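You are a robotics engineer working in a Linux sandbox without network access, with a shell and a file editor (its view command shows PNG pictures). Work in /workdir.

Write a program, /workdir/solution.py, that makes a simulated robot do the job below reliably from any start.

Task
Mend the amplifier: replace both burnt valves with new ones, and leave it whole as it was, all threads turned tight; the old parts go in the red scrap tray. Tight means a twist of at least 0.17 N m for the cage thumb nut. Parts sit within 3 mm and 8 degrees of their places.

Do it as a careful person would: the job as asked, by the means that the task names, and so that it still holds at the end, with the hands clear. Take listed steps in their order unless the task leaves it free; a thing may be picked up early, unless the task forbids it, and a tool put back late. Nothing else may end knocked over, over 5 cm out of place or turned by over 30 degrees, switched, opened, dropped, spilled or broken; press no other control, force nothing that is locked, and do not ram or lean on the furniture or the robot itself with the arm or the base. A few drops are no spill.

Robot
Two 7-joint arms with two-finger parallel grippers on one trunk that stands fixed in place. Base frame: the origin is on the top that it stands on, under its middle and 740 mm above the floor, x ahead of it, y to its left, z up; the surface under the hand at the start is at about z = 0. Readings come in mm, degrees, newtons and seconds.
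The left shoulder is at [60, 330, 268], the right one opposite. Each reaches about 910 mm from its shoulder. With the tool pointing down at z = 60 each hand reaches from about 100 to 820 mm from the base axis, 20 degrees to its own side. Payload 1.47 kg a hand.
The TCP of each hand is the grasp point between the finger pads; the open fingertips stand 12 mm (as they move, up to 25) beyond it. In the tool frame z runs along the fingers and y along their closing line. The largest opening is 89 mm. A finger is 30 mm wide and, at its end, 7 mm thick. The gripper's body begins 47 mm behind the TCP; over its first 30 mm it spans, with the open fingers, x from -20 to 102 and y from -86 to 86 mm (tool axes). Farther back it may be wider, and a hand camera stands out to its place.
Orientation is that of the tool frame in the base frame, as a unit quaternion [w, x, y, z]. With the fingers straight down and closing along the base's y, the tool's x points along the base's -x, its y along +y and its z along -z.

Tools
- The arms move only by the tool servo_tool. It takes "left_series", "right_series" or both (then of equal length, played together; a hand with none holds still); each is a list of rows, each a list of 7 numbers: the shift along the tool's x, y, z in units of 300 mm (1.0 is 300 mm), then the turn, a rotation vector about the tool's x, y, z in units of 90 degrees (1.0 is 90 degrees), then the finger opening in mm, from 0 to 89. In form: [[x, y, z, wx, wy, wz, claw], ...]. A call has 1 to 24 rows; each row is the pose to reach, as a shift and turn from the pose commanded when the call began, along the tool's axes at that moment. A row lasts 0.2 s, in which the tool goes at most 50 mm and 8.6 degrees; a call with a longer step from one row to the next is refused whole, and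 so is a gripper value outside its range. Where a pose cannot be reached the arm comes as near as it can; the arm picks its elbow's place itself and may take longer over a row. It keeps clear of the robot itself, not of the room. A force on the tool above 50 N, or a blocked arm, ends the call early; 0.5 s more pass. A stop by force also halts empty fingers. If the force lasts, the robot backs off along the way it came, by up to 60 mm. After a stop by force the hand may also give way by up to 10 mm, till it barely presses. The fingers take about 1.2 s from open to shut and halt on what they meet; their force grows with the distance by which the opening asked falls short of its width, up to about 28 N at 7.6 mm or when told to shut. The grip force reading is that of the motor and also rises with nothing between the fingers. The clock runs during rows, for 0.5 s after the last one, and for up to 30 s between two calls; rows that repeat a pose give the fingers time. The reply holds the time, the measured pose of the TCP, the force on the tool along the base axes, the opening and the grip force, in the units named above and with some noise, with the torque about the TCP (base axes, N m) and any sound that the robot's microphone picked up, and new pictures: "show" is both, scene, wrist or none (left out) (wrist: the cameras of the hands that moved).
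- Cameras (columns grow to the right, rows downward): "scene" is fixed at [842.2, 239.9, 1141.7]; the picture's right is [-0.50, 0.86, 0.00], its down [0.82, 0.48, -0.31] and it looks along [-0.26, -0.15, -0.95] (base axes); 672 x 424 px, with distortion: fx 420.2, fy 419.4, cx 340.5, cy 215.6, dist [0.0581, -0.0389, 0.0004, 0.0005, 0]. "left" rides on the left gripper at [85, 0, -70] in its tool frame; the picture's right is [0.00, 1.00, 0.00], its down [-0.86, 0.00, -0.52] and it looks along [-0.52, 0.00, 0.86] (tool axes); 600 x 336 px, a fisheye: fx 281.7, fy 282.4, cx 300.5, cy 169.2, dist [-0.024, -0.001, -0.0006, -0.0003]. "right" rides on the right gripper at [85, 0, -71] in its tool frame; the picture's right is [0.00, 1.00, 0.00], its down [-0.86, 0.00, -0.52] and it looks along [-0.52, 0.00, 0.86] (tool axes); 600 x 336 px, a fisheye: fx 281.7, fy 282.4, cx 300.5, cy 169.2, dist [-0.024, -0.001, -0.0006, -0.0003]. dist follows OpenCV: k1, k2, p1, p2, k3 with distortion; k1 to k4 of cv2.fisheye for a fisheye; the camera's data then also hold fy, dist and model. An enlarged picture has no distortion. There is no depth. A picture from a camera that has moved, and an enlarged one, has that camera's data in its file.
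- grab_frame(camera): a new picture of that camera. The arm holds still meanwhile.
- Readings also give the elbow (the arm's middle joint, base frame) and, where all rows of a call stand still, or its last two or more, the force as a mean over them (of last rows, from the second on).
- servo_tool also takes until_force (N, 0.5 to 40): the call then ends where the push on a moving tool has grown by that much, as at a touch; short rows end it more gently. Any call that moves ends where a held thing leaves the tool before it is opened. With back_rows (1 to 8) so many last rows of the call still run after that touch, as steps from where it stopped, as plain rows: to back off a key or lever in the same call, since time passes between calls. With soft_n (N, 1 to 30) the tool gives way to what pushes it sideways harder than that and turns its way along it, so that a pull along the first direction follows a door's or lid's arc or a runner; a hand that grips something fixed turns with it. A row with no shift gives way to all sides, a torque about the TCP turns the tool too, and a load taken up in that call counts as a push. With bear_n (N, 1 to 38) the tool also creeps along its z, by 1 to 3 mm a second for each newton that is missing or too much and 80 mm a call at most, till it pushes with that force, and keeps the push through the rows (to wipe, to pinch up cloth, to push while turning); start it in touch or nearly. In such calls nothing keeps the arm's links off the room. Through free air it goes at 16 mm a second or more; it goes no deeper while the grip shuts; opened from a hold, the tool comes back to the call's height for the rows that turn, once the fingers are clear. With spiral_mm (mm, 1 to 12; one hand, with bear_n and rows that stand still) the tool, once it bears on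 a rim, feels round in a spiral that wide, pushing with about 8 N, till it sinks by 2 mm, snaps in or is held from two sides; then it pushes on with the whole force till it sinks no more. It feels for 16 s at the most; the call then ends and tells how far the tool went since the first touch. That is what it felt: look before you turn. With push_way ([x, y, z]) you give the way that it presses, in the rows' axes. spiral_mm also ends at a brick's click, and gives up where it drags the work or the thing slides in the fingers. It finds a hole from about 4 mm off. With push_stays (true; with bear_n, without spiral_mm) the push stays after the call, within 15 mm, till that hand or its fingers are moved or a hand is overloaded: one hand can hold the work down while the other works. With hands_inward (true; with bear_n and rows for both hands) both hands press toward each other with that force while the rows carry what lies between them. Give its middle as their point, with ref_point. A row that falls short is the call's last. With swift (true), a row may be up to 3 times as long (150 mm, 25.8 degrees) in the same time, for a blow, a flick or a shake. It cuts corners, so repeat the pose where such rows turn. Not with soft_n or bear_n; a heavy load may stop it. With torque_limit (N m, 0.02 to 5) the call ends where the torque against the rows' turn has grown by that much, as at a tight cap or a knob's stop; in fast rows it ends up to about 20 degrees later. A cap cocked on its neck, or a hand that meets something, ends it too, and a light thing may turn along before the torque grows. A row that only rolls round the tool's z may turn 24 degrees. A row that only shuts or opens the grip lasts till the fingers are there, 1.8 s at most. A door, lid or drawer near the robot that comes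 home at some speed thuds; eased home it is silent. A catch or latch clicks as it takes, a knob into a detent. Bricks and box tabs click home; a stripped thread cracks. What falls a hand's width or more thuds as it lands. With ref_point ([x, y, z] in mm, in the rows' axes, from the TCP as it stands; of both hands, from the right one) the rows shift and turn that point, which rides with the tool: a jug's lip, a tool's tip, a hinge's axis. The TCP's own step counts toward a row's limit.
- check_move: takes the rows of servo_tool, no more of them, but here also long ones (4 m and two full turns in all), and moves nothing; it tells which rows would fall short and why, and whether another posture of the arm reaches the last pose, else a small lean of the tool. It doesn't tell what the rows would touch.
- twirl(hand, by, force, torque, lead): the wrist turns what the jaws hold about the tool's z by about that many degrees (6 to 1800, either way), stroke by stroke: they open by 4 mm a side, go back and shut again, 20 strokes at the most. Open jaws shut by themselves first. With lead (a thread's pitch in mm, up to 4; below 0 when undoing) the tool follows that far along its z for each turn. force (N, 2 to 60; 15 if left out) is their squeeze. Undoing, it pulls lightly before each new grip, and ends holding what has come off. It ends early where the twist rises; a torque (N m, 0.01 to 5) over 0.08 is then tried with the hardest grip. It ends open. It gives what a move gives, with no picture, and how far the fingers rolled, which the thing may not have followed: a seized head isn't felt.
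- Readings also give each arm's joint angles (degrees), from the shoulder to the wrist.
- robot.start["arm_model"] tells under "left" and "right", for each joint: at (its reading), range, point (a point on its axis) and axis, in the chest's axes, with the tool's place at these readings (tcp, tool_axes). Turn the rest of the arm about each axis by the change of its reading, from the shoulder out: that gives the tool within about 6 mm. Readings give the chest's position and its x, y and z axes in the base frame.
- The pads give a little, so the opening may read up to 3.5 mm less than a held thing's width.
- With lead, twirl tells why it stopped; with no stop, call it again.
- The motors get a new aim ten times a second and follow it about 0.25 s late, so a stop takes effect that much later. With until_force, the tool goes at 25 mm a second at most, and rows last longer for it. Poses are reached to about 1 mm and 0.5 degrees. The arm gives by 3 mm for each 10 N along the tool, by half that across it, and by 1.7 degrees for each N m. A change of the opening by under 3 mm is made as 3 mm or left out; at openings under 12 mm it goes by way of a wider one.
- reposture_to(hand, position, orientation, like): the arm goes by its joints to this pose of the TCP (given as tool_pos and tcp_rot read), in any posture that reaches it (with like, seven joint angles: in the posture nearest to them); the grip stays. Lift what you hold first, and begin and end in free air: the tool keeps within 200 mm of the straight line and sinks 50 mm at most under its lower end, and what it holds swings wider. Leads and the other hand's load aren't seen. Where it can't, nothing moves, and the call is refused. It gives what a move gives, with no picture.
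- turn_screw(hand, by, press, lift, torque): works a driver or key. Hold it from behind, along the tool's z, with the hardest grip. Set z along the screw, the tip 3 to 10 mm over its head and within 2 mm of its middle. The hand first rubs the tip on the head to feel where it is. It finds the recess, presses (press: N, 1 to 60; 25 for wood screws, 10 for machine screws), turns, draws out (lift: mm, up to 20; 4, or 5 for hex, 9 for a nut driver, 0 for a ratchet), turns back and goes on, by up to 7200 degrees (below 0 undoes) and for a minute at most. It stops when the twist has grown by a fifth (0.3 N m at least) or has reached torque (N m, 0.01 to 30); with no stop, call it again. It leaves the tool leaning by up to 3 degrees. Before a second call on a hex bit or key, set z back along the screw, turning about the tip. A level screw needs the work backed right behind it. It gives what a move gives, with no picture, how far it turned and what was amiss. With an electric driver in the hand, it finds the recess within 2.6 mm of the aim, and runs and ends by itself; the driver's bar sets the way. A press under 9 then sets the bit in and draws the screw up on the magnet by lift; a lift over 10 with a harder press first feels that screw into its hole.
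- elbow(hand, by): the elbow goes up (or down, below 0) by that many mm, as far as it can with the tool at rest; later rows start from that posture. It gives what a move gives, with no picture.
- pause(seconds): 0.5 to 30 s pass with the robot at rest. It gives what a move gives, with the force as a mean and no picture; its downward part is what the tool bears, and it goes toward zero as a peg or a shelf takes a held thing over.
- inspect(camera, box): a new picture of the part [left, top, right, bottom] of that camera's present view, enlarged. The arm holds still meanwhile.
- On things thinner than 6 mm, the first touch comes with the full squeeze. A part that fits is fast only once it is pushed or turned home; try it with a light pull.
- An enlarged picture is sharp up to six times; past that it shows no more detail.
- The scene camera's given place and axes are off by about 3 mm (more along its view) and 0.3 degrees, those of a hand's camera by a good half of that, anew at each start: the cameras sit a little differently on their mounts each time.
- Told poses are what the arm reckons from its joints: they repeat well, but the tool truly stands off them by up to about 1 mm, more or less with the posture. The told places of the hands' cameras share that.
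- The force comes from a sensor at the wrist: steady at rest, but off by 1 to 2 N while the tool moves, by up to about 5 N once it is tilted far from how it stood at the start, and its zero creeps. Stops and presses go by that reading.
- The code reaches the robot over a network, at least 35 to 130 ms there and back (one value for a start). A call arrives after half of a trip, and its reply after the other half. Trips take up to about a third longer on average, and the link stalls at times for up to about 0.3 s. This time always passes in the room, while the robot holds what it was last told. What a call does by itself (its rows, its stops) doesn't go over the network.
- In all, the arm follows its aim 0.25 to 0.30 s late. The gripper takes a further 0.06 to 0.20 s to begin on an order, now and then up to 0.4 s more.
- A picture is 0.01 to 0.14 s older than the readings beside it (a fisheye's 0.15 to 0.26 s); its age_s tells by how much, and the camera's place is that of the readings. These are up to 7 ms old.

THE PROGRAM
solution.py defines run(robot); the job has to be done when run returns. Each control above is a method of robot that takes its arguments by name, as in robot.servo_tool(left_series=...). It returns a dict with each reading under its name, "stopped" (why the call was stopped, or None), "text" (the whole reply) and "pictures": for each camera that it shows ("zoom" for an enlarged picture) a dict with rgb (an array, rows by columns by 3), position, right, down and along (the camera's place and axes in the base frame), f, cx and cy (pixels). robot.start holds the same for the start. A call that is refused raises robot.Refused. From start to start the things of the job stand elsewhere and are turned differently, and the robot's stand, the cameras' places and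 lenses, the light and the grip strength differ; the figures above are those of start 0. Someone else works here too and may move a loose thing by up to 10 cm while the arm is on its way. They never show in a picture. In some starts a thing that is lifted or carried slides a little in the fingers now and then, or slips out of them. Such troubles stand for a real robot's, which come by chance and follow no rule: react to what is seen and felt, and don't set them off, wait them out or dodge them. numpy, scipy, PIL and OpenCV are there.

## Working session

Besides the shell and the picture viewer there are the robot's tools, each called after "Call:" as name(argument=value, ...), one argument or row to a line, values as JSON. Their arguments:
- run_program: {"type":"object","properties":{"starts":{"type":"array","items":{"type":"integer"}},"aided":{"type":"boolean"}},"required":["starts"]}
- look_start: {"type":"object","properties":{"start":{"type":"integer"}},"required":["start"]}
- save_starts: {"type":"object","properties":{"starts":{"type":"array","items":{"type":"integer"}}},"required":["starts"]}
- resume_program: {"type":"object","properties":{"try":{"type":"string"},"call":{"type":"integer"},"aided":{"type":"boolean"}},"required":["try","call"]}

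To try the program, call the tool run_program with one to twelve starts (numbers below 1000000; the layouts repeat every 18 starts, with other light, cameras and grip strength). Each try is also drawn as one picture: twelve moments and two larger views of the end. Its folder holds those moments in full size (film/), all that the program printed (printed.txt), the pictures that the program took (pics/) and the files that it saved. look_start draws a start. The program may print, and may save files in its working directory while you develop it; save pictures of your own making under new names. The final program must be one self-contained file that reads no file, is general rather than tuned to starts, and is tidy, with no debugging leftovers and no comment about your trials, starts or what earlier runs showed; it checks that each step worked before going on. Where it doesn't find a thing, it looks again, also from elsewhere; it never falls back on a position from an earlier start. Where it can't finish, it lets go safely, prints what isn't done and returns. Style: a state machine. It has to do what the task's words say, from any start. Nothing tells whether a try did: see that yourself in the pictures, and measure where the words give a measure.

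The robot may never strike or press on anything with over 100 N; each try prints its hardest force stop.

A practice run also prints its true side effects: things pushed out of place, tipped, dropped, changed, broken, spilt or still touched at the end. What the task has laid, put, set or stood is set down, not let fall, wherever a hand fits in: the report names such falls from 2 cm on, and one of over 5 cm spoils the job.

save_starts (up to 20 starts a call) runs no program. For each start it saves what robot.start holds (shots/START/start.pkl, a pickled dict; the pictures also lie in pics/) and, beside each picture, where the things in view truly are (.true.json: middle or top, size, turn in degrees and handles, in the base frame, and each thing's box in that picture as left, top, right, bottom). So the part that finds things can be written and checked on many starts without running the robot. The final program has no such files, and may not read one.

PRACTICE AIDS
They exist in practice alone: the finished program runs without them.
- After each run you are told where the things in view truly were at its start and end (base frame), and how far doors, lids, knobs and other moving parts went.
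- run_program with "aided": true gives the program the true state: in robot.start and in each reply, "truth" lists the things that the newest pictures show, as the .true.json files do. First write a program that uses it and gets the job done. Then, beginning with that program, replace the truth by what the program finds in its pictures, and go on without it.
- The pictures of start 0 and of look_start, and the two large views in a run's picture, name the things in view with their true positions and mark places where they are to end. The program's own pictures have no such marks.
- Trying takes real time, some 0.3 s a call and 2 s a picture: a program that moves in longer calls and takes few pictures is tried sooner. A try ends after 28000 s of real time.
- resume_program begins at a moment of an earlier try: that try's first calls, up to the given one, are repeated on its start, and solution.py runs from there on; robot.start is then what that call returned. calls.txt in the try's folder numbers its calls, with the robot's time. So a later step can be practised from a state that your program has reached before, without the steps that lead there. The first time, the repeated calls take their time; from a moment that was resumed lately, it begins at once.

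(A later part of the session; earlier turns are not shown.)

```bash
cd /workdir; cat src/h_hand.py
```

```text
# ---------------------------------------------------------------- a hand that knows the room

NUT_GRIP, CAGE_GRIP, VALVE_GRIP = 27.5, 85.0, 32.0
NUT_WIDTH, CAGE_WIDTH, GLASS_WIDTH = 24.8, 52.0, 28.8
STRIPE_SIDES = (55, -55, 70, -70, 90, -90, 120, -120)
LOW_FLIGHT, ROLL, WIDE_GAPE, NARROW_GAPE = 110.0, 21.0, 46.0, 39.0


def from_above(pose, height, side):
    """The tool on a part's axis at that height, its camera turned by side from the part's x."""
    return pose * Pose(EZ * height, pointing_down(side))


def rolled_for(hold):
    """The turn about a held valve's axis that brings the hand to the side of its x."""
    return flat_pose(0, 0, -heading(hold.R.T @ vec(0.3, 0, -1)))


class Hand(Arm):
    """An arm that finds its way round the things, looks at them, takes them and lets them go."""

    def __init__(self, link, side, room):
        super().__init__(link, side)
        self.room, self.other = room, None
        self.home = Pose((420, 380 if side == "left" else -380, 360), pointing_down(0))

    # ---- finding ways

    def outward(self, point):
        return heading(point - self.chain.shoulder)

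    def span(self, point):
        return norm((point - self.chain.shoulder)[:2])

    def easiest(self, point, sides):
        """The camera's headings, those first that leave the wrist most room."""
        return sorted(sides, key=lambda side: abs(wrap(side - self.outward(point))))

    def skin(self, claw):
        if self.load:
            return np.vstack([gripper_points(self.load.width), self.load.points(self.load.hold)])
        return gripper_points(claw)

    def load_boxes(self):
        return [self.load.box(self.pose * self.load.hold)] if self.load else []

    def reaches(self, *poses):
        """Whether the tool gets from its home through these poses with the wrist off its stop."""
        start, joints, tall = self.aim, self.joints, self.room.boxes_above(LOW_FLIGHT - 5)
        for pose in (self.home, *poses):
            course = self.course(pose, start, joints, tall)
            if course is None or abs(course[1][6]) > self.chain.high[6] - 12:
                return False
            start, joints = pose, course[1]
        return True

    def is_clear(self, poses, skin):
        """Whether a way keeps off the things, the other arm and whatever else lies on the table."""
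        poses = [a.toward(b, share) for a, b in zip(poses, poses[1:]) for share in (0, 0.33, 0.67)] + poses[-1:]
        world = np.array([pose(skin) for pose in poses])
        other = self.other.shape() + self.other.load_boxes()
        gaps = np.minimum(self.room.clearance(poses, skin), distance_to(other, world).min(1))
        heights = world[..., 2].min(1)
        gap, height = 22.0, LOW_FLIGHT
        for end in (0, -1):
            away = np.linalg.norm((world - world[end])[..., :2], axis=-1).max(1)
            gap = np.minimum(gap, gaps[end] - 2 + 0.2 * away)
            height = np.minimum(height, heights[end] - 10 + np.maximum(0, away - 60))
        return bool(np.all((gaps >= gap) & (heights >= height)))

    def way_to(self, goal, skin):
        """The poses on a clear way to the goal, straight or over the things; or None."""
        tall = self.room.boxes_above(LOW_FLIGHT - 5)
        for height in (0, 150, 200, 250, 300, 370):
            raised = [pose.moved(EZ * (height - pose.p[2])) for pose in (self.aim, goal) if pose.p[2] < height - 10]
            if height and not raised:
                continue
            poses, joints = [self.aim], self.joints
            for station in raised + [goal]:
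                course = self.course(station, poses[-1], joints, tall)
                if course is None:
                    break
                poses, joints = poses + course[0] + course[0][-1:], course[1]
            else:
                if self.is_clear(poses, skin):
                    return poses
        return None

    # ---- moving

    def try_flight(self, goal, claw=None):
        """Goes to the goal through free air, slowly where it sinks low. Tells whether there was a way."""
        claw = self.claw if claw is None or self.load else claw
        if max(self.aim.gap(goal)) < 0.5 and claw == self.claw:
            return True
        skin = self.skin(max(claw, self.claw))
        poses = self.way_to(goal, skin)
        if poses is None:
            return False
        rows = []
        for a, b in zip(poses, poses[1:] + poses[-1:]):
            sinks = b.p[2] < a.p[2] - 5 and b(skin)[:, 2].min() < LOW_FLIGHT - 10
            rows += self.line(a, b, claw, 16 if sinks else 50, 25)
        stopped = self.play(rows, swift=True)
        self.check_load()
        if stopped:
            raise Setback(f"the {self.side} hand was stopped on its way: {stopped}")
        if max(self.pose.gap(goal)) > 3:
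            self.aim = self.pose
            self.move(goal, rest=1)
        return max(self.pose.gap(goal)) < 4

    def fly(self, goal, claw=None):
        if not (self.try_flight(goal, claw) or self.try_flight(self.home, claw) and self.try_flight(goal, claw)):
            raise Setback(f"the {self.side} hand finds no way to {goal.p.round()}")

    def raise_elbow(self):
        """Raises the elbow if it has sunk to one side."""
        if abs(self.joints[2]) > 35:
            self.link.call("elbow", hand=self.side, by=200)
            self.aim = self.pose

    def go_home(self):
        if max(self.aim.gap(self.home)) > 3:
            self.fly(self.home, 89)
            self.raise_elbow()

    def move(self, *poses, **options):
        """A straight move that is to meet nothing."""
        stopped = self.go(*poses, **options)
        self.check_load()
        if stopped:
            raise Setback(f"the {self.side} hand was stopped: {stopped}")

    def feel(self, goal, force, step=5.0):
        """A slow straight move. Tells whether it met something."""
        stopped = self.go(goal, step=step, until_force=force)
        self.check_load()
        return bool(stopped)

    def press(self, force, rows=12, **options):
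        """Pushes straight down for a while. Tells whether that was cut short."""
        way = [float(v) for v in self.aim.R.T @ -EZ]
        stopped = self.play([(self.aim, self.claw)] * rows, bear_n=force, push_way=way, **options)
        self.check_load()
        return bool(stopped)

    def grope(self, force, spiral):
        """Feels round with the load for a way in, and comes back to the middle if there is none."""
        start = self.aim
        if not self.press(force, 2, spiral_mm=spiral):
            self.move(start.moved(EZ * (self.aim.p - start.p)[2]), step=3)

    def line_up(self, goal):
        """Goes to the goal exactly."""
        self.move(goal, step=25)
        self.settle(goal, 0.35, 2)

    def wind_up(self, direction):
        """Rolls the wrist to the end from which it can turn furthest that way, and returns how far that is."""
        back, forth = self.roll_room()
        self.play(self.rolls(self.aim, (back + 6) if direction > 0 else (forth - 6), self.claw))
        return direction * (forth - back - 12)

    def withdraw(self):
        """Draws back from whatever the fingers are close to."""
        self.grip(self.claw if self.load else max(self.claw, min(89, self.opening + 8)), rest=1)
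        near = self.room.amplifier and self.room.clearance([self.aim], self.skin(self.claw))[0] < 25
        if near or norm(self.aim.p - self.other.aim.p) < 200:
            back = self.aim.advanced(-60)
            free = self.course(back, self.aim, self.joints, self.room.boxes_above(LOW_FLIGHT - 5))
            self.go(back if free else self.aim.moved(EZ * 60), step=10)
        self.check_load()

    # ---- looking

    def try_look(self, point, radius, distance, side=None, slant=18.0):
        """A close-up of the point from about that side, with the tool leaning outward if it is far; or None."""
        outward = self.outward(point)
        side = outward if side is None else side
        for further, swing, lean in itertools.product((0, 70), (0, 35, -35, 70, -70), (0, 15, 30)):
            axes = turn(level(outward - 90), lean) @ pointing_down(side + swing)
            goal = self.camera.vantage(point, axes, distance + further, slant)
            if self.room.clearance([goal], self.skin(89))[0] > 12 and self.try_flight(goal, 89):
                view = self.camera.close_up(point, radius)
                view.screens += self.load_boxes() + self.other.load_boxes()
                return view
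        return None

    def look(self, point, radius, distance, side=None, slant=18.0):
        view = self.try_look(point, radius, distance, side, slant)
        if view is None:
            raise Setback(f"the {self.side} camera gets no view of {point.round()}")
        return view

    def look_round(self, point, radius, distance, swings=(70, -70)):
        """Close-ups from those of several sides that the hand gets to."""
        views = [self.try_look(point, radius, distance, self.outward(point) + swing, 16) for swing in swings]
        return [view for view in views if view]

    def calibrate(self, outline, pose, height, radius, distance):
        """Finds how far the camera sits off its told place, and returns the views that this took."""
        point = pose(EZ * height)
        views = [self.look(point, radius, distance, self.outward(point) + swing, slant)
                 for swing, slant in ((-90, 32), (90, 32), (90, 6))]
        error = mount_error(views, outline, pose, [7, 7, 0, 0, 0, 3], height)
        if error is None:
            raise Setback(f"the {self.side} camera's views do not agree")
        self.camera.error = error
        return [view.placed(view.pose.moved(view.tool.R @ error)) for view in views]

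    def sight(self, part, pose, slack):
        """The part's pose as the camera sees it from here, or None if it is not about there."""
        outline, middle, radius = LOOKS[part.kind]
        view = self.camera.close_up(pose(EZ * middle), radius + 4)
        screens = self.room.boxes(part) if part.kind == "valve" else ()
        fit = fit_outline([view], outline, pose, slack, screens)
        return fit.pose if fit.support > 0.45 else None

    def see_loose(self, part, near, swings=(70, -70)):
        """The pose of a part that lies about at that place of a floor, from close views; or None."""
        room = self.room
        outline, middle, radius = LOOKS[part.kind]
        views = self.look_round(near(EZ * max(middle, 18)), radius + 47, 230, swings)
        if not views:
            return None
        if part.kind != "valve":
            fit = fit_outline(views, outline, near, [8, 8, 0, 0, 0, 6 if part is room.cage else 0])
            return fit.pose if fit.support > 0.55 else None
        floor, screens = near.p[2], room.boxes(part)
        base = Plan(views, near.p, 40, 2.0, room.part_boxes(part)).locate(base_pattern(floor), [0])[0][1].p + EZ * floor
        pose = fit_loose_valve(views, base, screens)
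        if pose is None and norm(base - near.p) > 10:
            pose = fit_loose_valve(views, near.p, screens)
        if pose is None or looks_burnt(views, pose) != (part in room.burnt):
            return None
        if abs(pose.R[2, 2]) > 0.15:
            return pose
        return flat_pose(*pose(EZ * VALVE_BASE)[:2], heading(pose.R[:, 2])) * resting_valve(-2, floor)

    def see_seated(self, part, seat):
        """The pose of a part that sits on that seat or a little above it, from close views; or None."""
        outline, middle, radius = LOOKS[part.kind]
        views, tilt = self.look_round(seat(EZ * (middle + 5)), radius + 15, 200), 4 * (part.kind == "valve")
        if not views:
            return None
        screens = self.room.boxes_above(seat.p[2] + 15, part) if part.kind == "valve" else ()
        fit = fit_outline(views, outline, seat.moved(EZ * 5), [2, 2, 7, tilt, tilt, 0], screens)
        return fit.pose if fit.support > 0.45 else None

    def circle(self, pose, screens, slack):
        """Looks at a valve from over its top at three rolls; returns its pose, x toward its stripe, or None."""
        back, forth = self.roll_room()
        way, views = math.copysign(120, back + forth), []
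        for roll in ((back + forth) / 2 - way, way, way):
            rows = self.rolls(self.aim, roll, self.claw)
            self.play(rows + rows[-1:] * 2)
            views.append(self.camera.close_up(pose.p, 52))
        fit = fit_outline(views, valve_outline, pose, slack, screens)
        pose, clarity = stripe_turned(views, fit.pose, screens)
        return pose if fit.support > 0.4 and clarity > 0.12 else None

    def see_load(self):
        """Measures how the load sits between the fingers, which keep it in their middle plane."""
        part = self.load
        outline, middle, radius = LOOKS[part.kind]
        pivot = part.hold(EZ * middle) * (1, 0, 1)
        axes = axes_from(part.hold.R[:, 2] * (1, 0, 1), part.hold.R[:, 0] * (1, part.kind != "cage", 1))
        held = Pose(pivot, axes).advanced(-middle)
        view = self.camera.close_up(self.pose(pivot), radius)
        view.screens = self.finger_boxes()
        merits = {}
        for shift, tilt in ((2, 3), (6, 12), (12, 25)):
            if max(merits, default=0) < 0.58:
                fit = fit_outline([view], outline, view.tool * held, [shift, 1.5, shift, 0, tilt, 0],
                                  frame=view.tool * Pose(pivot, np.eye(3)))
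                merits[fit.support - norm(fit.pose(EZ * middle) - view.tool(pivot)) / 150] = fit.pose
        self.check_load()
        if max(merits) < 0.42:
            raise Setback(f"the {part.name} is not seen as it should sit in the {self.side} hand")
        part.hold = view.tool.inverse() * merits[max(merits)]

    # ---- choosing grips and places

    def top_grip(self, valve, pose):
        """A grip on a valve's top, and the socket that the hand can plug it into with that grip, if there is one."""
        room, skin = self.room, gripper_points(GLASS_WIDTH + 12)
        sockets = sorted(room.free_seats(valve), key=lambda socket: -self.span((room.amplifier * socket).p))
        for lean, side, socket in itertools.product((0, 14), STRIPE_SIDES, sockets):
            grip = Pose(EZ * VALVE_GRIP, pointing_down(side, lean))
            seated = room.amplifier * socket * grip
            if (room.clearance([seated, pose * grip], skin, valve).min() > 3
                    and self.reaches(seated.moved(EZ * 125), seated) and self.reaches(pose * grip)):
                return pose * grip, socket
        for side in self.easiest(pose.p, pose.yaw + np.arange(0, 360, 30)):
            tool = from_above(pose, VALVE_GRIP, side - pose.yaw)
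            if room.clearance([tool], skin, valve)[0] > 3 and self.reaches(tool):
                return tool, None
        raise Setback(f"the {self.side} hand has no grip on the {valve.name}")

    def lying_grip(self, valve, pose, uses, gape):
        """The best grip of one of these uses on a valve that lies or leans: (tool, width, gape), or None."""
        grips = [grip for grip in valve_grips(pose) if grip[1] in uses]
        if not grips or self.span(pose.p) > 780:
            return None
        gaps = np.min([self.room.clearance([grip[2].advanced(-back) for grip in grips], gripper_points(gape), valve)
                       for back in (0, 12, 50)], 0)
        ranks = sorted((grip[0] - min(gap, 4) / 2, k) for k, (grip, gap) in enumerate(zip(grips, gaps))
                       if gap >= 1.5 + min(valve.misses, 2))
        for _, k in ranks[:60]:
            if self.reaches(grips[k][2].advanced(-60), grips[k][2]):
                return (*grips[k][2:], gape)
        return None

    def rolling_stroke(self, valve, uses):
        """How shut fingertips on top of a valve roll it toward where it can be taken so: (tool, way), or None."""
        pose, room, skin = valve.pose, self.room, gripper_points(12)
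        if abs(pose.R[2, 2]) > 0.15 or self.span(pose.p) > 780:
            return None
        for distance, sign in itertools.product((15, 30, 45), (1, -1)):
            way = sign * unit(np.cross(EZ, pose.R[:, 2]))
            track = np.array([pose(EZ * z) + way * gone for z in (-30, -10, 10, 35) for gone in (10, distance)])
            if (distance_to(room.boxes(valve), track).min() < 13
                    or not self.lying_grip(valve, pose.moved(way * distance), uses, WIDE_GAPE)):
                continue
            sides = self.easiest(pose.p, (heading(way), heading(-way)))
            for side, lean, (along, radius) in itertools.product(sides, (0, 10), ((11, 14.4), (VALVE_BASE, 16))):
                touch = pose(EZ * along) + EZ * radius - way * ROLL / 2
                tool = Pose(touch, pointing_down(side, lean)).advanced(-fingertip(12))
                ends = [tool, tool.moved(way * 2 * ROLL)]
                if room.clearance(ends, skin, valve).min() > 5 and self.reaches(tool.moved(EZ * 40), *ends):
                    return tool, way
        return None

    def parkings(self, part, hold, reserved=()):
        """Poses on bare table for a nut or the cage that the hand reaches with that hold, the best first."""
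        room, options = self.room, []
        (length, _), (width, _), _ = EXTENTS[part.kind]
        cells = room.floor_cells[::2, ::2].reshape(-1, 3)
        floor_room = room.floor_room(reserved)
        cells = cells[floor_room(cells) > width + 10]
        costs = [norm(cell - room.amplifier.p) / 100 + max(0, 280 - norm(cell - room.block.p)) / 30
                 + max(0, self.span(cell) - 600) / 30 for cell in cells]
        for yaw in range(0, 360, 15):
            spine = np.outer(np.linspace(-1, 1, 7) * (length - 0.6 * width), level(yaw))
            spares = floor_room(cells[:, None] + spine).min(1) - width
            side = yaw + hold.inverse().yaw
            options += [(cost - min(spare, 40) / 8 + abs(wrap(side - self.outward(cell))) / 120, *cell[:2], yaw)
                        for cell, cost, spare in zip(cells, costs, spares) if spare > 10]
        skin = gripper_points(2 * width + 24)
        for _, x, y, yaw in sorted(options):
            tool = flat_pose(x, y, yaw) * hold.inverse()
            if (room.clearance([tool.moved(EZ * 15), tool.moved(EZ * 60)], skin).min() > 14
                    and self.reaches(tool.moved(EZ * 90), tool)):
                yield flat_pose(x, y, yaw)

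    # ---- taking and letting go

    def check_load(self):
        part = self.load
        if part and self.opening < part.width - 6:
            part.state, part.pose, self.load = "missing", self.pose * part.hold, None
            raise Setback(f"the {part.name} has slipped out of the {self.side} hand")

    def close_on(self, part, tool, width):
        """Comes in along the tool's axis and shuts on the part."""
        depth, gape = (tool.p - self.aim.p) @ tool.R[:, 2], self.claw
        self.line_up(tool.advanced(-depth))
        before = self.aim
        if self.feel(before.advanced(depth), 5):
            short = (tool.p - self.pose.p) @ tool.R[:, 2]
            if short > 2.5:
                self.go(before)
                raise Setback(f"the {self.side} fingers met something {short:.0f} mm short of the {part.name}")
        self.settle(tool, 0.7, 1)
        found = self.grip(max(12, width - 14))
        if abs(found - width) > 3.5:
            self.grip(gape)
            self.go(before)
            raise Setback(f"the {self.side} fingers shut to {found:.0f} mm on the {part.name}")

    def carry(self, part, pose):
        """Notes that the part between the fingers, which has that pose, now goes with the hand."""
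        if part.state == "loose":
            self.room.vacate(part, pose)
        part.state, part.rise, part.width, part.hold = "held", 0.0, self.opening, self.pose.inverse() * pose
        self.load, part.rolls = part, 0

    def take(self, part, pose, tool, width):
        self.close_on(part, tool, width)
        self.carry(part, pose)

    def draw_out(self, distance, step):
        """Lifts the load slowly out of its seat, and leaves it there if it does not come."""
        start = self.aim
        stopped = self.go(start.moved(EZ * distance), step=step)
        self.check_load()
        if stopped or self.force[2] < -7:
            name = self.load.name
            self.feel(start, 8)
            self.let_go("missing", 60, 12)
            raise Setback(f"the {name} does not come out")

    def let_go(self, state, back, gape=14):
        """Opens and draws back along the tool's axis."""
        part, self.load = self.load, None
        part.state, part.pose = state, self.pose * part.hold
        self.grip(part.width + gape)
        self.move(self.aim.advanced(-back), step=20)

    def set_down(self, tool, state):
        """Lowers the load until it rests, with the tool about there, and lets go."""
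        self.fly(tool.moved(EZ * 30))
        self.move(tool.moved(EZ * 16), step=8)
        touched = self.feel(tool.moved(-EZ * 12), 2.5)
        if not touched or self.pose.p[2] > tool.p[2] + 12:
            self.move(tool.moved(EZ * 30))
            raise Setback(f"the {self.load.name} does not come to rest where it should")
        self.let_go(state, 45)

    def lay_down(self, options, floor, state, suits=lambda x, y, yaw: True):
        """Lays the held valve on a floor, at the best suitable (cost, x, y, heading of its top) that the hand reaches."""
        valve, room = self.load, self.room
        rolled, skin = rolled_for(valve.hold), gripper_points(valve.width + 14)
        slopes = (28, 36, 45) if abs(valve.hold.R[2, 2]) > 0.8 else (-2, 15, 28)
        options = sorted((cost + slope / 10, x, y, yaw, slope) for cost, x, y, yaw in options for slope in slopes)
        for _, x, y, yaw, slope in options[:3000]:
            tool = flat_pose(x, y, yaw) * resting_valve(slope, floor) * rolled * valve.hold.inverse()
            if (room.clearance([tool.moved(EZ * 3), tool.advanced(-45), tool.moved(EZ * 30)], skin).min() > 4
                    and self.reaches(tool.moved(EZ * 100), tool, tool.advanced(-45)) and suits(x, y, yaw)
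                    and self.try_flight(tool.moved(EZ * 30))):
                self.set_down(tool, state)
                valve.pose = flat_pose(x, y, yaw) * resting_valve(-2, floor)
                return
        raise Setback(f"there is no place to lay the {valve.name}")

    def lower_onto(self, seat, early, force=3):
        """Lowers the load along the seat's axis; tells how far above the seat it meets that force."""
        tool = seat * self.load.hold.inverse()
        self.line_up(tool.moved(EZ * (early + 5)))
        self.feel(self.aim.moved(-EZ * (early + 9)), force, 2.5)
        return self.height_over(seat)

    def height_over(self, seat):
        return (self.pose * self.load.hold).p[2] - seat.p[2]
```

```bash
cd /workdir; sed -n 1,330p src/i_job.py
```

```text
# ---------------------------------------------------------------- the job

PITCH, SNUG, TIGHT, TIGHT_ENOUGH = 1.0, 0.13, 0.24, 0.2
ON_RIM = 10.8
NUT_SHUT, NUT_GAPE = NUT_WIDTH - 14, NUT_WIDTH + 8
PASSING, FIRM = ("passing",), ("passing", "firm")
HANDOVERS = {giver: Pose((500, -130 * way, 270), axes_from(level(80 * way) + 0.84 * EZ, EZ) @ turn(EZ, 15 * way))
             for giver, way in (("right", 1), ("left", -1))}
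LAST_RESORTS = {"give_up": "lower_loads", "lower_loads": "finish", "finish": "report"}


class Job:
    """The state machine: each state does one step, checks it and names the next state.

    A state that fails raises a Setback, which leads through recover and survey back to choose."""

    def __init__(self, robot):
        self.link, self.room = Link(robot), Room()
        hands = {side: Hand(self.link, side, self.room) for side in HANDS}
        self.left, self.right = self.hands = tuple(hands.values())
        self.left.other, self.right.other = self.right, self.left
        for side, hand in hands.items():
            hand.camera = Camera(self.link, side, hands)
        self.scene = Camera(self.link, "scene", hands)
        self.first_views = [self.scene.lens, self.left.camera.lens, self.right.camera.lens]
        self.hand = self.part = self.socket = self.purpose = self.grip = self.stroke = None
        self.measured = False
        self.visits, self.setbacks = collections.Counter(), collections.Counter()

    def step(self, state):
        self.visits[state] += 1
        try:
            return getattr(self, state)()
        except (Setback, self.link.robot.Refused, np.linalg.LinAlgError) as setback:
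            print(f"{state}: {setback}")
            self.setbacks[state] += 1
            hopeless = self.setbacks[state] >= 6 or sum(self.setbacks.values()) >= 20
            return LAST_RESORTS.get(state, "give_up" if hopeless else "recover")

    def nearest(self, point):
        return sorted(self.hands, key=lambda hand: hand.span(point))

    # ---- deciding

    def choose(self):
        room, cage = self.room, [self.room.cage]
        if self.visits["choose"] > 150:
            return "give_up"
        for self.hand in self.hands:
            if self.hand.load:
                self.part = self.hand.load
                return "use_load"
        steps = [(room.nuts + cage + room.burnt, "missing", "search_seats"),
                 (room.nuts, "stray", "fetch_part"), (room.nuts, "fitted", "undo_nut"), (cage, "fitted", "lift_cage"),
                 (room.burnt, "loose", "fetch_lying"), (room.burnt, "fitted", "pull_valve"),
                 (room.new, "missing", "search_seats"), (room.new, "standing", "fetch_standing"),
                 (room.new, "loose", "fetch_lying"), (cage, "loose", "fetch_part"),
                 (room.nuts, "started", "tighten_nut"), (room.nuts, "loose", "fetch_part")]
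        for parts, state, step in steps:
            for self.part in parts:
                if self.part.state == state:
                    return step if self.measured or state == "missing" else "measure"
        return "finish"

    def use_load(self):
        room, part = self.room, self.part
        if part in room.burnt:
            return "scrap" if self.hand is self.left else "set_aside"
        if part in room.new:
            return self.purpose
        underneath = room.new + ([room.cage] if part in room.nuts else [])
        if self.measured and all(other.state == "mended" for other in underneath):
            return "fit_cage" if part is room.cage else "fit_nut"
        return "park"

    # ---- looking over the table

    def survey(self):
        room, known = self.room, self.room.amplifier
        views, self.first_views = self.first_views, []
        for side in (90, 0, -90):
            self.left.go_home()
            self.right.go_home()
            views.append(self.right.look(vec(580, -240, 0), 900, 480, -side))
            self.right.go_home()
            views += [self.left.look(point, 900, 480, side) for point in (vec(560, 100, 0), vec(600, 420, 0))]
            views.append(self.scene.whole())
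            if room.furnish(views):
                break
        else:
            room.amplifier = known
            raise Setback("the amplifier, the tray and the valve block are not all in sight")
        if known and np.all(np.less(known.gap(room.amplifier), (9, 3))):
            room.amplifier = known
        else:
            self.measured = False
        room.map_floor(views)
        return "choose"

    def measure(self):
        """Fixes the amplifier's pose by its two posts."""
        hand, room, places = self.left, self.room, []
        self.right.go_home()
        for seat in room.posts:
            nut = next((nut for nut in room.nuts if nut.seat is seat and nut.state in ON_SEAT), None)
            outline, height = (nut_outline, NUT_HEIGHT) if nut else (stud_outline, STUD_TOP - CAGE_TOP)
            pose = room.where(nut) if nut else room.amplifier * seat
            if hand.camera.error.any():
                views = [hand.look(pose(EZ * height), 26, 155, hand.aim.yaw if places else None, 32)]
            else:
                views = hand.calibrate(outline, pose, height, 28, 155)
            fit = fit_outline(views, outline, pose, [6, 6, 0, 0, 0, 0])
            if fit.support < 0.45:
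                raise Setback("a post of the amplifier is not where it was")
            places.append(fit.pose.p)
        if abs(norm((places[0] - places[1])[:2]) - 2 * POST_X) > 1.5:
            raise Setback("the amplifier's posts do not match")
        room.amplifier = flat_pose(*np.mean(places, 0)[:2], heading(places[0] - places[1]))
        self.measured = True
        return "choose"

    def check_seat(self):
        """Looks whether the part that was just fitted sits right down."""
        hand, part = self.hand, self.part
        seat = self.room.where(part)
        pose = hand.sight(part, seat, [0.7, 0.7, 5, 0, 0, 0])
        if pose is None or abs(pose.p[2] - seat.p[2]) > 3:
            pose = hand.see_seated(part, seat)
        if pose is None:
            part.state, part.pose = "missing", seat
        elif pose.p[2] - seat.p[2] > 3:
            self.reopen(part.seat, pose)
        else:
            return "choose"
        raise Setback(f"the {part.name} does not sit in its place")

    def reopen(self, seat, pose):
        """Notes that the part is on that seat with that pose, and has to come off it."""
        part = self.part
        part.state = "standing" if part in self.room.new else "fitted"
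        part.seat, part.pose, part.rise = seat, pose, max(0.0, pose.p[2] - seat.p[2])

    # ---- searching for a missing part

    def pick_out(self, parts, places):
        """Looks closely at the likely places in turn, for parts of one sort. Tells whether all were found."""
        room, parts, looks = self.room, list(parts), 0
        swings = ((70, -70), (110, -20), (20, -110))[self.part.misses % 3]
        for near in places:
            if not parts or looks >= 6:
                break
            if distance_to(room.part_boxes(), near(EZ * 10)[None])[0] < 8:
                continue
            part, looks = parts[0], looks + 1
            hand = self.nearest(near.p)[0] if part.kind == "valve" else self.left
            hand.other.go_home()
            pose = hand.see_loose(part, near, swings)
            if pose:
                scrapped, stray = part in room.burnt and room.in_tray(pose.p), part.kind == "nut" and near.p[2] > 0
                part.state, part.pose = "scrapped" if scrapped else "stray" if stray else "loose", pose
                parts.pop(0)
        return not parts

    def search_seats(self):
        room, part = self.room, self.part
        for seat in room.free_seats(part) if part.pose else ():
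            place = room.amplifier * seat
            if norm((place.p - part.pose.p)[:2]) < 35:
                hand = self.nearest(place.p)[0] if part in room.new else self.left
                hand.other.go_home()
                pose = hand.see_seated(part, place)
                if pose:
                    self.reopen(seat, pose)
                    return "choose"
        by_block = part in room.new and (part.pose is None or norm(part.pose.p - room.block.p) < 170)
        return "search_block" if by_block else "search_near"

    def search_near(self):
        part = self.part
        centre = part.pose.p * (1, 1, 0)
        hand = self.nearest(centre)[0]
        hand.other.go_home()
        views = hand.look_round(centre, 260, 400, (80, -80))
        if views and self.pick_out([part], self.room.likely_places(part.kind, views, centre, 220)):
            return "choose"
        return "search_block" if part in self.room.new else "search_table"

    def search_block(self):
        """Looks for the new valves in the block's holes, then round about it."""
        hand, room = self.right, self.room
        self.left.go_home()
        wide = hand.look(room.block.p, 300, 400, 100)
        fit = fit_outline([wide], block_outline, room.block, [8, 8, 0, 0, 0, 5], fine=1.0)
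        if fit.support < 0.4:
            raise Setback("the valve block is not where it was")
        if hand.camera.error.any():
            views = [hand.look(fit.pose(EZ * 30), 130, 240, hand.outward(fit.pose.p) + swing, 22) for swing in (90, -90)]
        else:
            views = hand.calibrate(block_outline, fit.pose, BLOCK_HEIGHT, 130, 240)
        room.block = fit_outline(views, block_outline, fit.pose, [4, 4, 0, 0, 0, 2]).pose
        for valve in room.new:
            if valve.state == "standing" and valve.pose.p[2] < SEATED_HEIGHT - 10:
                valve.state = "missing"
        wanted = [valve for valve in room.new if valve.state == "missing"]
        for x in both(HOLE_X):
            hole = room.block * flat_pose(x, 0, 0, STANDING_HEIGHT)
            fit = fit_outline(views, valve_outline, hole, [2, 2, 0, 3, 3, 0], block_boxes(room.block))
            if wanted and fit.support > 0.45:
                valve = wanted.pop(0)
                valve.state, valve.pose = "standing", fit.pose
        if not wanted or self.pick_out(wanted, room.likely_places("valve", [wide] + views, room.block.p, 260)):
            return "choose"
        self.part = next(valve for valve in wanted if valve.state == "missing")
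        return "search_table"

    def search_table(self):
        room, part = self.room, self.part
        centres = [vec(x, y, 0) for x in (340, 620) for y in (-380, -120, 140, 400)]
        for centre in sorted(centres, key=lambda centre: norm(centre - (part.pose or room.block).p)):
            hand = self.nearest(centre)[0]
            hand.other.go_home()
            views = hand.look_round(centre, 260, 400, (80, -80))
            if views and self.pick_out([part], room.likely_places(part.kind, views, centre, 180)[:3]):
                return "choose"
        if part in room.burnt and part.misses:
            part.state = "lost"
        raise Setback(f"the {part.name} is not found")

    def find_again(self):
        """Looks where a valve that was just moved has come to rest."""
        valve = self.part
        valve.state, base = "missing", valve.pose(EZ * VALVE_BASE)
        self.pick_out([valve], [flat_pose(base[0], base[1], 0, self.room.floor_under(base))])
        return "choose"

    # ---- nuts and cage

    def grasp_nut(self, direction):
        """Shuts on a nut that is on its post, with the wrist ready for a stroke that way."""
        hand, nut = self.left, self.part
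        pose = self.room.where(nut)
        self.right.go_home()
        hand.fly(from_above(pose, NUT_GRIP + 45, hand.outward(pose.p) - pose.yaw), 36)
        pose = hand.sight(nut, pose, [4, 4, 0, 0, 0, 0])
        if pose is None:
            raise Setback("the thumb nut is not where it was")
        self.hand, self.stroke = hand, hand.wind_up(direction)
        hand.close_on(nut, from_above(pose, NUT_GRIP, hand.aim.yaw - pose.yaw), NUT_WIDTH)

    def undo_nut(self):
        """Turns the nut stroke by stroke, until a light pull lifts it."""
        hand, nut = self.left, self.part
        self.grasp_nut(-1)
        lead = PITCH * self.stroke / 360
        for _ in range(12):
            rows = [(hand.aim, NUT_SHUT)] + hand.rolls(hand.aim, self.stroke, NUT_SHUT, lead)
            end, pull = rows[-1][0], bool(nut.rise > 4.2)
            nut.rise -= lead
            stopped = hand.play(rows + [(end.advanced(-3), NUT_SHUT)] * 3 * pull, swift=True)
            if stopped or abs(hand.opening - NUT_WIDTH) > 3:
                nut.state, nut.pose = "missing", self.room.where(nut)
                raise Setback("the fingers have lost the thumb nut")
            if pull and hand.force[2] > -2.5:
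                hand.carry(nut, hand.pose * from_above(flat_pose(0, 0, 0), NUT_GRIP, 0).inverse())
                hand.draw_out(20, 5)
                return "choose"
            hand.play([(end, NUT_SHUT)] * pull + [(end, NUT_GAPE)] + hand.rolls(end, -self.stroke, NUT_GAPE))
        nut.state, nut.pose = "missing", self.room.amplifier * nut.seat
        raise Setback("the thumb nut does not come off")

    def lift_cage(self):
        hand, cage = self.left, self.part
        pose = self.room.where(cage)
        side = hand.easiest(pose.p, (pose.yaw, pose.yaw + 180))[0] - pose.yaw
        self.right.go_home()
        hand.fly(from_above(pose, CAGE_GRIP + 60, side), 75)
        pose = hand.sight(cage, pose, [4, 4, 0, 0, 0, 3])
        if pose is None:
            raise Setback("the cage is not where it was")
        hand.take(cage, pose, from_above(pose, CAGE_GRIP, side), CAGE_WIDTH)
        hand.draw_out(18, 5)
        hand.move(hand.aim.advanced(-100), step=20)
        return "choose"

    def park(self):
        """Sets a nut or the cage on bare table; a nut leaves the cage its place."""
        hand, room, part, reserved = self.left, self.room, self.part, []
        hand.raise_elbow()
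        hand.see_load()
        if part is not room.cage and room.cage.state == "fitted":
            hold = from_above(flat_pose(0, 0, 0), CAGE_GRIP, 0).inverse()
            reserved = [cage_box(place) for place in itertools.islice(hand.parkings(room.cage, hold), 1)]
        for place in itertools.islice(hand.parkings(part, part.hold, reserved), 80):
            tool = place * part.hold.inverse()
            if hand.try_flight(tool.moved(EZ * 30)):
                hand.set_down(tool, "loose")
                part.pose = flat_pose(*part.pose.p[:2], part.pose.yaw)
                return "choose"
        hand.go_home()
        raise Setback(f"there is no room on the table for the {part.name}")

    def fetch_part(self):
        hand, room, part = self.left, self.room, self.part
        pose, is_cage = part.pose, part is room.cage
        height, width = (CAGE_GRIP, CAGE_WIDTH) if is_cage else (NUT_GRIP, NUT_WIDTH)
        sides = hand.easiest(pose.p, pose.yaw + np.arange(0, 360, 180 if is_cage else 15))
        for gape, side in itertools.product((width + 20, width + 9), np.array(sides) - pose.yaw):
            tool = from_above(pose, height, side)
            onward = [from_above(room.amplifier * part.seat, height + 115, side)] if is_cage else []
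            if (room.clearance([tool.moved(EZ * 7), tool.moved(EZ * 50)], gripper_points(gape), part).min() > 4
                    and hand.reaches(tool) and hand.reaches(*onward)):
                break
        else:
            if part.state == "stray":
                part.state = "loose"
                return "choose"
            raise Setback(f"the {part.name} lies where the hand cannot take it")
        self.right.go_home()
        hand.fly(tool.advanced(-50), gape)
        pose = hand.sight(part, pose, [4, 4, 0, 0, 0, 3 * is_cage])
        if pose is None:
            part.state = "missing"
            return "choose"
        hand.take(part, pose, from_above(pose, height, side), width)
        hand.move(hand.aim.advanced(-40), step=15)
        return "choose"

    def fit_cage(self):
        hand, room, cage = self.left, self.room, self.part
        seat = room.amplifier * cage.seat
```

```bash
cd /workdir; sed -n 331,645p src/i_job.py
```

```text
        self.right.go_home()
        hand.fly((seat * cage.hold.inverse()).moved(EZ * 122))
        hand.see_load()
        tool = seat * cage.hold.inverse()
        hand.move(tool.moved(EZ * 122))
        if not hand.feel(tool.moved(EZ * 18), 5) and hand.lower_onto(seat, 11) > 3:
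            hand.grope(8, 4)
        if hand.height_over(seat) > 3:
            hand.move(tool.moved(EZ * 122), step=15)
            raise Setback("the cage does not go onto its posts")
        hand.let_go("mended", 60, 20)
        return "check_seat"

    def fit_nut(self):
        hand, room, nut = self.left, self.room, self.part
        nut.seat = room.free_seats(nut)[0]
        seat = room.amplifier * nut.seat
        hand.fly(from_above(seat, NUT_GRIP + 48, hand.outward(seat.p) - seat.yaw))
        self.stroke = hand.wind_up(1)
        hand.grip(hand.claw, rest=1)
        hand.see_load()
        fit = fit_outline([hand.camera.close_up(seat(EZ * 6), 14)], stud_outline, seat, [2.5, 2.5, 0, 0, 0, 0])
        if fit.support < 0.4:
            raise Setback("the post is not where it was")
        seat = Pose(fit.pose.p, turn(EZ, (hand.aim * nut.hold).yaw))
        if hand.lower_onto(seat, 11) > 8.5:
            hand.grope(6, 3)
        rise = hand.height_over(seat)
        if not 2 < rise < 8.5:
            hand.move(hand.aim.advanced(-30))
            raise Setback("the thumb nut does not find its post")
        nut.state, nut.rise, hand.load = "started", rise, None
        return "screw_down"

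    def tighten_nut(self):
        self.grasp_nut(1)
        return "screw_down"

    def screw_down(self):
        """Runs the nut down in quick strokes until it is snug, then takes it anew and tightens it slowly."""
        hand, nut, snug = self.left, self.part, False
        for _ in range(14):
            hand.grip(NUT_SHUT)
            if abs(hand.opening - NUT_WIDTH) > 3:
                nut.state, nut.pose = "missing", self.room.where(nut)
                raise Setback("the fingers have lost the thumb nut")
            start, stroke = hand.aim, 150 if snug else self.stroke
            lead = min(PITCH * stroke / 360, nut.rise)
            stopped = hand.play(hand.rolls(start, stroke, NUT_SHUT, lead, 6.5 if snug else 23.5), swift=True,
                                torque_limit=TIGHT if snug else SNUG)
            if snug and abs(hand.torque[2]) >= TIGHT_ENOUGH:
                nut.state, nut.rise = "mended", 0.0
                hand.grip(NUT_GAPE)
                hand.move(hand.aim.advanced(-45))
                return "check_seat"
            turned = (start.yaw - hand.aim.yaw + 5) % 360 - 5
            snug, lead = bool(stopped), lead * turned / stroke
            nut.rise -= lead
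            end = start * Pose(EZ * lead, turn(EZ, turned))
            hand.play([(hand.aim, NUT_GAPE)] + hand.rolls(end, -turned, NUT_GAPE))
        nut.state = "fitted"
        raise Setback("the thumb nut does not get tight")

    # ---- burnt valves

    def pull_valve(self):
        hand, room, valve = self.left, self.room, self.part
        pose = room.where(valve)
        side = hand.easiest(pose.p, (pose.yaw + 90, pose.yaw - 90))[0] - pose.yaw
        self.right.go_home()
        hand.fly(from_above(pose, VALVE_GRIP + 75, side), 44)
        fit = fit_outline([hand.camera.close_up(room.amplifier(EZ * DECK), 130)], amplifier_outline(False),
                          room.amplifier, [2, 2, 0, 0, 0, 1], room.boxes_above(TRANSFORMER_TOP + 5), fine=0.8)
        if fit.support < 0.35 or norm(fit.pose.p - room.amplifier.p) > 2.5:
            self.measured = False
            raise Setback("the amplifier is not where it was")
        hand.take(valve, pose, from_above(pose, VALVE_GRIP, side), GLASS_WIDTH)
        hand.draw_out(27, 3)
        hand.move(hand.aim.advanced(-105), step=30)
        return "choose"

    def see_tray(self):
        """Looks at the tray anew, and returns that view."""
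        room = self.room
        view = self.left.look(room.tray(EZ * 15), 150, 300, None, 12)
        fit = fit_outline([view], tray_outline, room.tray, [6, 6, 0, 0, 0, 3], fine=1.0)
        if fit.support * fit.seen < 0.4:
            raise Setback("the tray is not where it was")
        room.tray = fit.pose
        return view

    def scrap(self):
        hand, room = self.left, self.room
        hand.raise_elbow()
        hand.see_load()
        self.see_tray()
        options, others = [], [other.box(other.pose) for other in room.burnt if other.state == "scrapped"]
        for x, y, yaw in itertools.product(range(-50, 51, 10), range(-70, 71, 10), range(0, 360, 15)):
            spine = flat_pose(x, y, yaw)(np.outer((-14, 0, 25, 50), EX))
            to_walls = np.min((71, 96) - np.abs(spine[:, :2]))
            spare = min(to_walls, distance_to(others, room.tray(spine) + EZ * 18).min()) - 16
            if spare > 6:
                place = room.tray * flat_pose(x, y, yaw)
                twist = abs(wrap(place.yaw + 180 - hand.outward(place.p)))
                options.append((twist / 40 - min(spare, 24) / 5, *place.p[:2], place.yaw))
        hand.lay_down(options, TRAY_FLOOR, "scrapped")
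        return "check_tray"

    def check_tray(self):
        """Counts the valves in the tray and notes how they lie."""
        room, view, poses = self.room, self.see_tray(), []
        for merit, near in Plan([view], room.tray.p, 120, 3.0).locate(base_pattern(TRAY_FLOOR), [0], 5, 28):
            if merit > 0.1 and room.in_tray(near.p) and len(poses) < len(room.burnt):
                pose = fit_loose_valve([view], near.p + EZ * TRAY_FLOOR, [])
                if pose and all(norm(pose.p - other.p) > 22 for other in poses):
                    poses.append(pose)
        for valve in room.burnt:
            if valve.state == "scrapped":
                valve.state, valve.pose = ("scrapped", poses.pop()) if poses else ("missing", valve.pose)
        return "choose"

    # ---- new valves, and valves that lie

    def fetch_standing(self):
        room, valve = self.room, self.part
        hand = self.nearest(valve.pose.p)[0]
        hand.other.go_home()
        hand.fly(from_above(valve.pose, VALVE_GRIP + 55, hand.outward(valve.pose.p) - valve.pose.yaw), 60)
        pose = hand.circle(valve.pose, room.boxes(valve), [3, 3, 0, 3, 3, 0])
        if pose is None:
            valve.state = "missing"
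            return "choose"
        tool, self.socket = hand.top_grip(valve, pose)
        self.purpose = "plug" if self.socket else "set_aside"
        hand.fly(tool.advanced(-55), GLASS_WIDTH + 14)
        hand.take(valve, pose, tool, GLASS_WIDTH)
        hand.draw_out(24, 5)
        hand.move(hand.aim.moved(EZ * 60), step=30)
        return "choose"

    def fetch_lying(self):
        """Decides how to get at a valve: take it as it is wanted, roll it clear first, or move it to open table."""
        valve, hands = self.part, self.nearest(self.part.pose.p)
        ways = [(self.left, FIRM, "scrap") if valve in self.room.burnt else (hands[0], PASSING, "hand_over")]
        ways += [(hand, uses, "set_aside") for uses in (FIRM, ("pinch",)) for hand in hands]
        for self.hand, uses, self.purpose in ways:
            self.grip = self.hand.lying_grip(valve, valve.pose, uses, WIDE_GAPE)
            self.stroke = not self.grip and valve.rolls < 4 and self.hand.rolling_stroke(valve, uses)
            if self.stroke:
                return "roll_away"
            self.grip = self.grip or self.hand.lying_grip(valve, valve.pose, uses, NARROW_GAPE)
            if self.grip:
                return "pick_up"
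        raise Setback(f"the {valve.name} lies where no hand can take it")

    def hover(self, tool, claw):
        """Goes to that pose by a lying valve and returns how the valve has shifted, or None if it is gone."""
        hand, valve = self.hand, self.part
        hand.other.go_home()
        hand.fly(tool, 55)
        pose = hand.sight(valve, valve.pose, [0, 3, 3, 4, 0, 0])
        if pose is None:
            valve.state = "missing"
            return None
        hand.grip(claw)
        shift, valve.pose = pose * valve.pose.inverse(), pose
        return shift

    def pick_up(self):
        hand, valve, (tool, width, gape) = self.hand, self.part, self.grip
        shift = self.hover(tool.advanced(-60), gape)
        if shift:
            hand.take(valve, valve.pose, shift * tool, width - 0.4)
            hand.move(hand.aim.advanced(-40), step=10)
        return "choose"

    def roll_away(self):
        """Rolls a valve off what it lies against, under the fingertips."""
        hand, valve, (tool, way) = self.hand, self.part, self.stroke
        valve.rolls += 1
        shift = self.hover(tool.moved(EZ * 50), 12)
        if shift is None:
            return "choose"
        tool = shift * tool
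        hand.line_up(tool.moved(EZ * 8))
        if not hand.feel(tool.moved(-EZ * 4), 2):
            raise Setback(f"the fingertips do not meet the {valve.name}")
        hand.go(hand.aim.moved(way * 2 * ROLL), step=4, rest=2, bear_n=3)
        hand.move(hand.aim.moved(EZ * 8), step=2)
        hand.move(hand.aim.moved(EZ * 40))
        valve.pose = valve.pose.moved(way * ROLL)
        return "find_again"

    def set_aside(self):
        """Lays a valve on open table, where the hand that is to have it can take it well."""
        hand, room, valve = self.hand, self.room, self.part
        taker, uses = (self.left, FIRM) if valve in room.burnt else (hand, PASSING)

        @functools.cache
        def suits(x, y, yaw):
            poses = [flat_pose(x, y, yaw) * resting_valve(-2, 0).moved(EY * roll) for roll in (-12, 12)]
            return all(taker.lying_grip(valve, pose, uses, WIDE_GAPE) for pose in poses)

        hand.raise_elbow()
        here, cells, options = hand.pose * valve.hold, room.floor_cells[::3, ::3].reshape(-1, 3), []
        floor_room = room.floor_room()
        cells = np.array([cell for cell in cells[floor_room(cells) > 30]
                          if taker.span(cell) < min(660, taker.other.span(cell) - 30) and hand.span(cell) < 680])
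        for yaw in range(0, 360, 20) if len(cells) else ():
            spares = floor_room(cells[:, None] + np.outer((-14, 20, 54), level(yaw))).min(1)
            options += [(norm(cell - here.p) / 100 - min(spare, 75) / 10 + max(0, 380 - hand.span(cell)) / 40
                         + abs(wrap(yaw + 180 - taker.outward(cell))) / 90, *cell[:2], yaw)
                        for cell, spare in zip(cells, spares) if spare > 34]
        hand.other.go_home()
        hand.lay_down(options, 0, "loose", suits)
        return "find_again"

    def hand_over(self):
        """One hand holds the valve up by its base; the other finds its stripe and takes it by the top."""
        giver, taker, valve = self.hand, self.hand.other, self.part
        rolled = rolled_for(valve.hold)
        giver.fly(HANDOVERS[giver.side] * rolled * valve.hold.inverse())
        giver.see_load()
        pose = giver.pose * valve.hold
        taker.fly(from_above(pose * rolled.inverse(), VALVE_GRIP + 55, 0), 60)
        pose = taker.circle(pose, [], [3, 3, 3, 3, 3, 0])
        giver.check_load()
        if pose is None:
            raise Setback("the valve's stripe is not seen")
        tool, self.socket = taker.top_grip(valve, pose)
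        taker.fly(tool.advanced(-55), GLASS_WIDTH + 14)
        taker.take(valve, pose, tool, GLASS_WIDTH)
        giver.load, self.purpose = None, "plug" if self.socket else "set_aside"
        giver.grip(55)
        giver.move(giver.aim.advanced(-70), step=25)
        taker.check_load()
        giver.go_home()
        return "choose"

    def plug(self):
        hand, room, valve = self.hand, self.room, self.part
        seat = room.amplifier * self.socket
        hand.other.go_home()
        hand.fly((seat * valve.hold.inverse()).moved(EZ * 125))
        hand.see_load()
        tool = seat * valve.hold.inverse()
        hand.move(tool.moved(EZ * 125))
        hand.move(tool.moved(EZ * 70), step=20, rest=2)
        rim = seat.moved(EZ * (SOCKET_TOP - SEATED_HEIGHT))
        fit = fit_outline([hand.camera.close_up(rim.p, 28)], socket_outline, rim, [5, 5, 0, 0, 0, 2], fine=0.3)
        if fit.support < 0.5:
            hand.move(tool.moved(EZ * 125))
            raise Setback("the socket is not where it was")
        seat = seat.moved(fit.pose.p - rim.p)
        if hand.lower_onto(seat, 14, 7) > ON_RIM:
            hand.grope(10, 4)
        for force in (28, 38):
            if hand.height_over(seat) < ON_RIM and not self.link.heard("snap"):
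                hand.press(force)
        if not self.link.heard("snap") and hand.height_over(seat) > 1.5:
            hand.draw_out(20, 4)
            hand.move(tool.moved(EZ * 125), step=20)
            raise Setback("the new valve does not go into its socket")
        valve.seat = self.socket
        hand.let_go("mended", 75, 12)
        return "check_seat"

    # ---- setbacks, and the end

    def recover(self):
        """Draws back, and doubts more with each setback on the same part."""
        part = self.part
        if part:
            part.misses += 1
            self.measured &= part.misses % 2 == 1
            if part.state in ("loose", "stray", "standing"):
                part.state = "missing"
            elif part.state == "held" and part.misses % 3 == 0:
                self.purpose = "set_aside"
        for hand in self.hands:
            hand.withdraw()
        return "survey"

    def give_up(self):
        for self.hand in self.hands:
            self.hand.withdraw()
            self.part = self.hand.load
            if self.part and self.part.kind == "valve":
                self.set_aside()
            elif self.part:
                self.park()
        return "finish"

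    def lower_loads(self):
        """Lets a load that finds no place straight down onto whatever is beneath it."""
        for hand in self.hands:
            if hand.load and hand.feel(hand.aim.moved(-EZ * hand.aim.p[2]), 3):
                hand.let_go("loose", 60)
        return "finish"

    def finish(self):
        for hand in self.hands:
            hand.try_flight(hand.home, 89)
        return "report"

    def report(self):
        undone = [f"{part.name} ({part.state})" for part in self.room.parts if part.state not in ("mended", "scrapped")]
        print("Not done: " + ", ".join(undone) if undone else "The amplifier is mended.")
        return None


def run(robot):
    job, state = Job(robot), "survey"
    while state:
        state = job.step(state)
```

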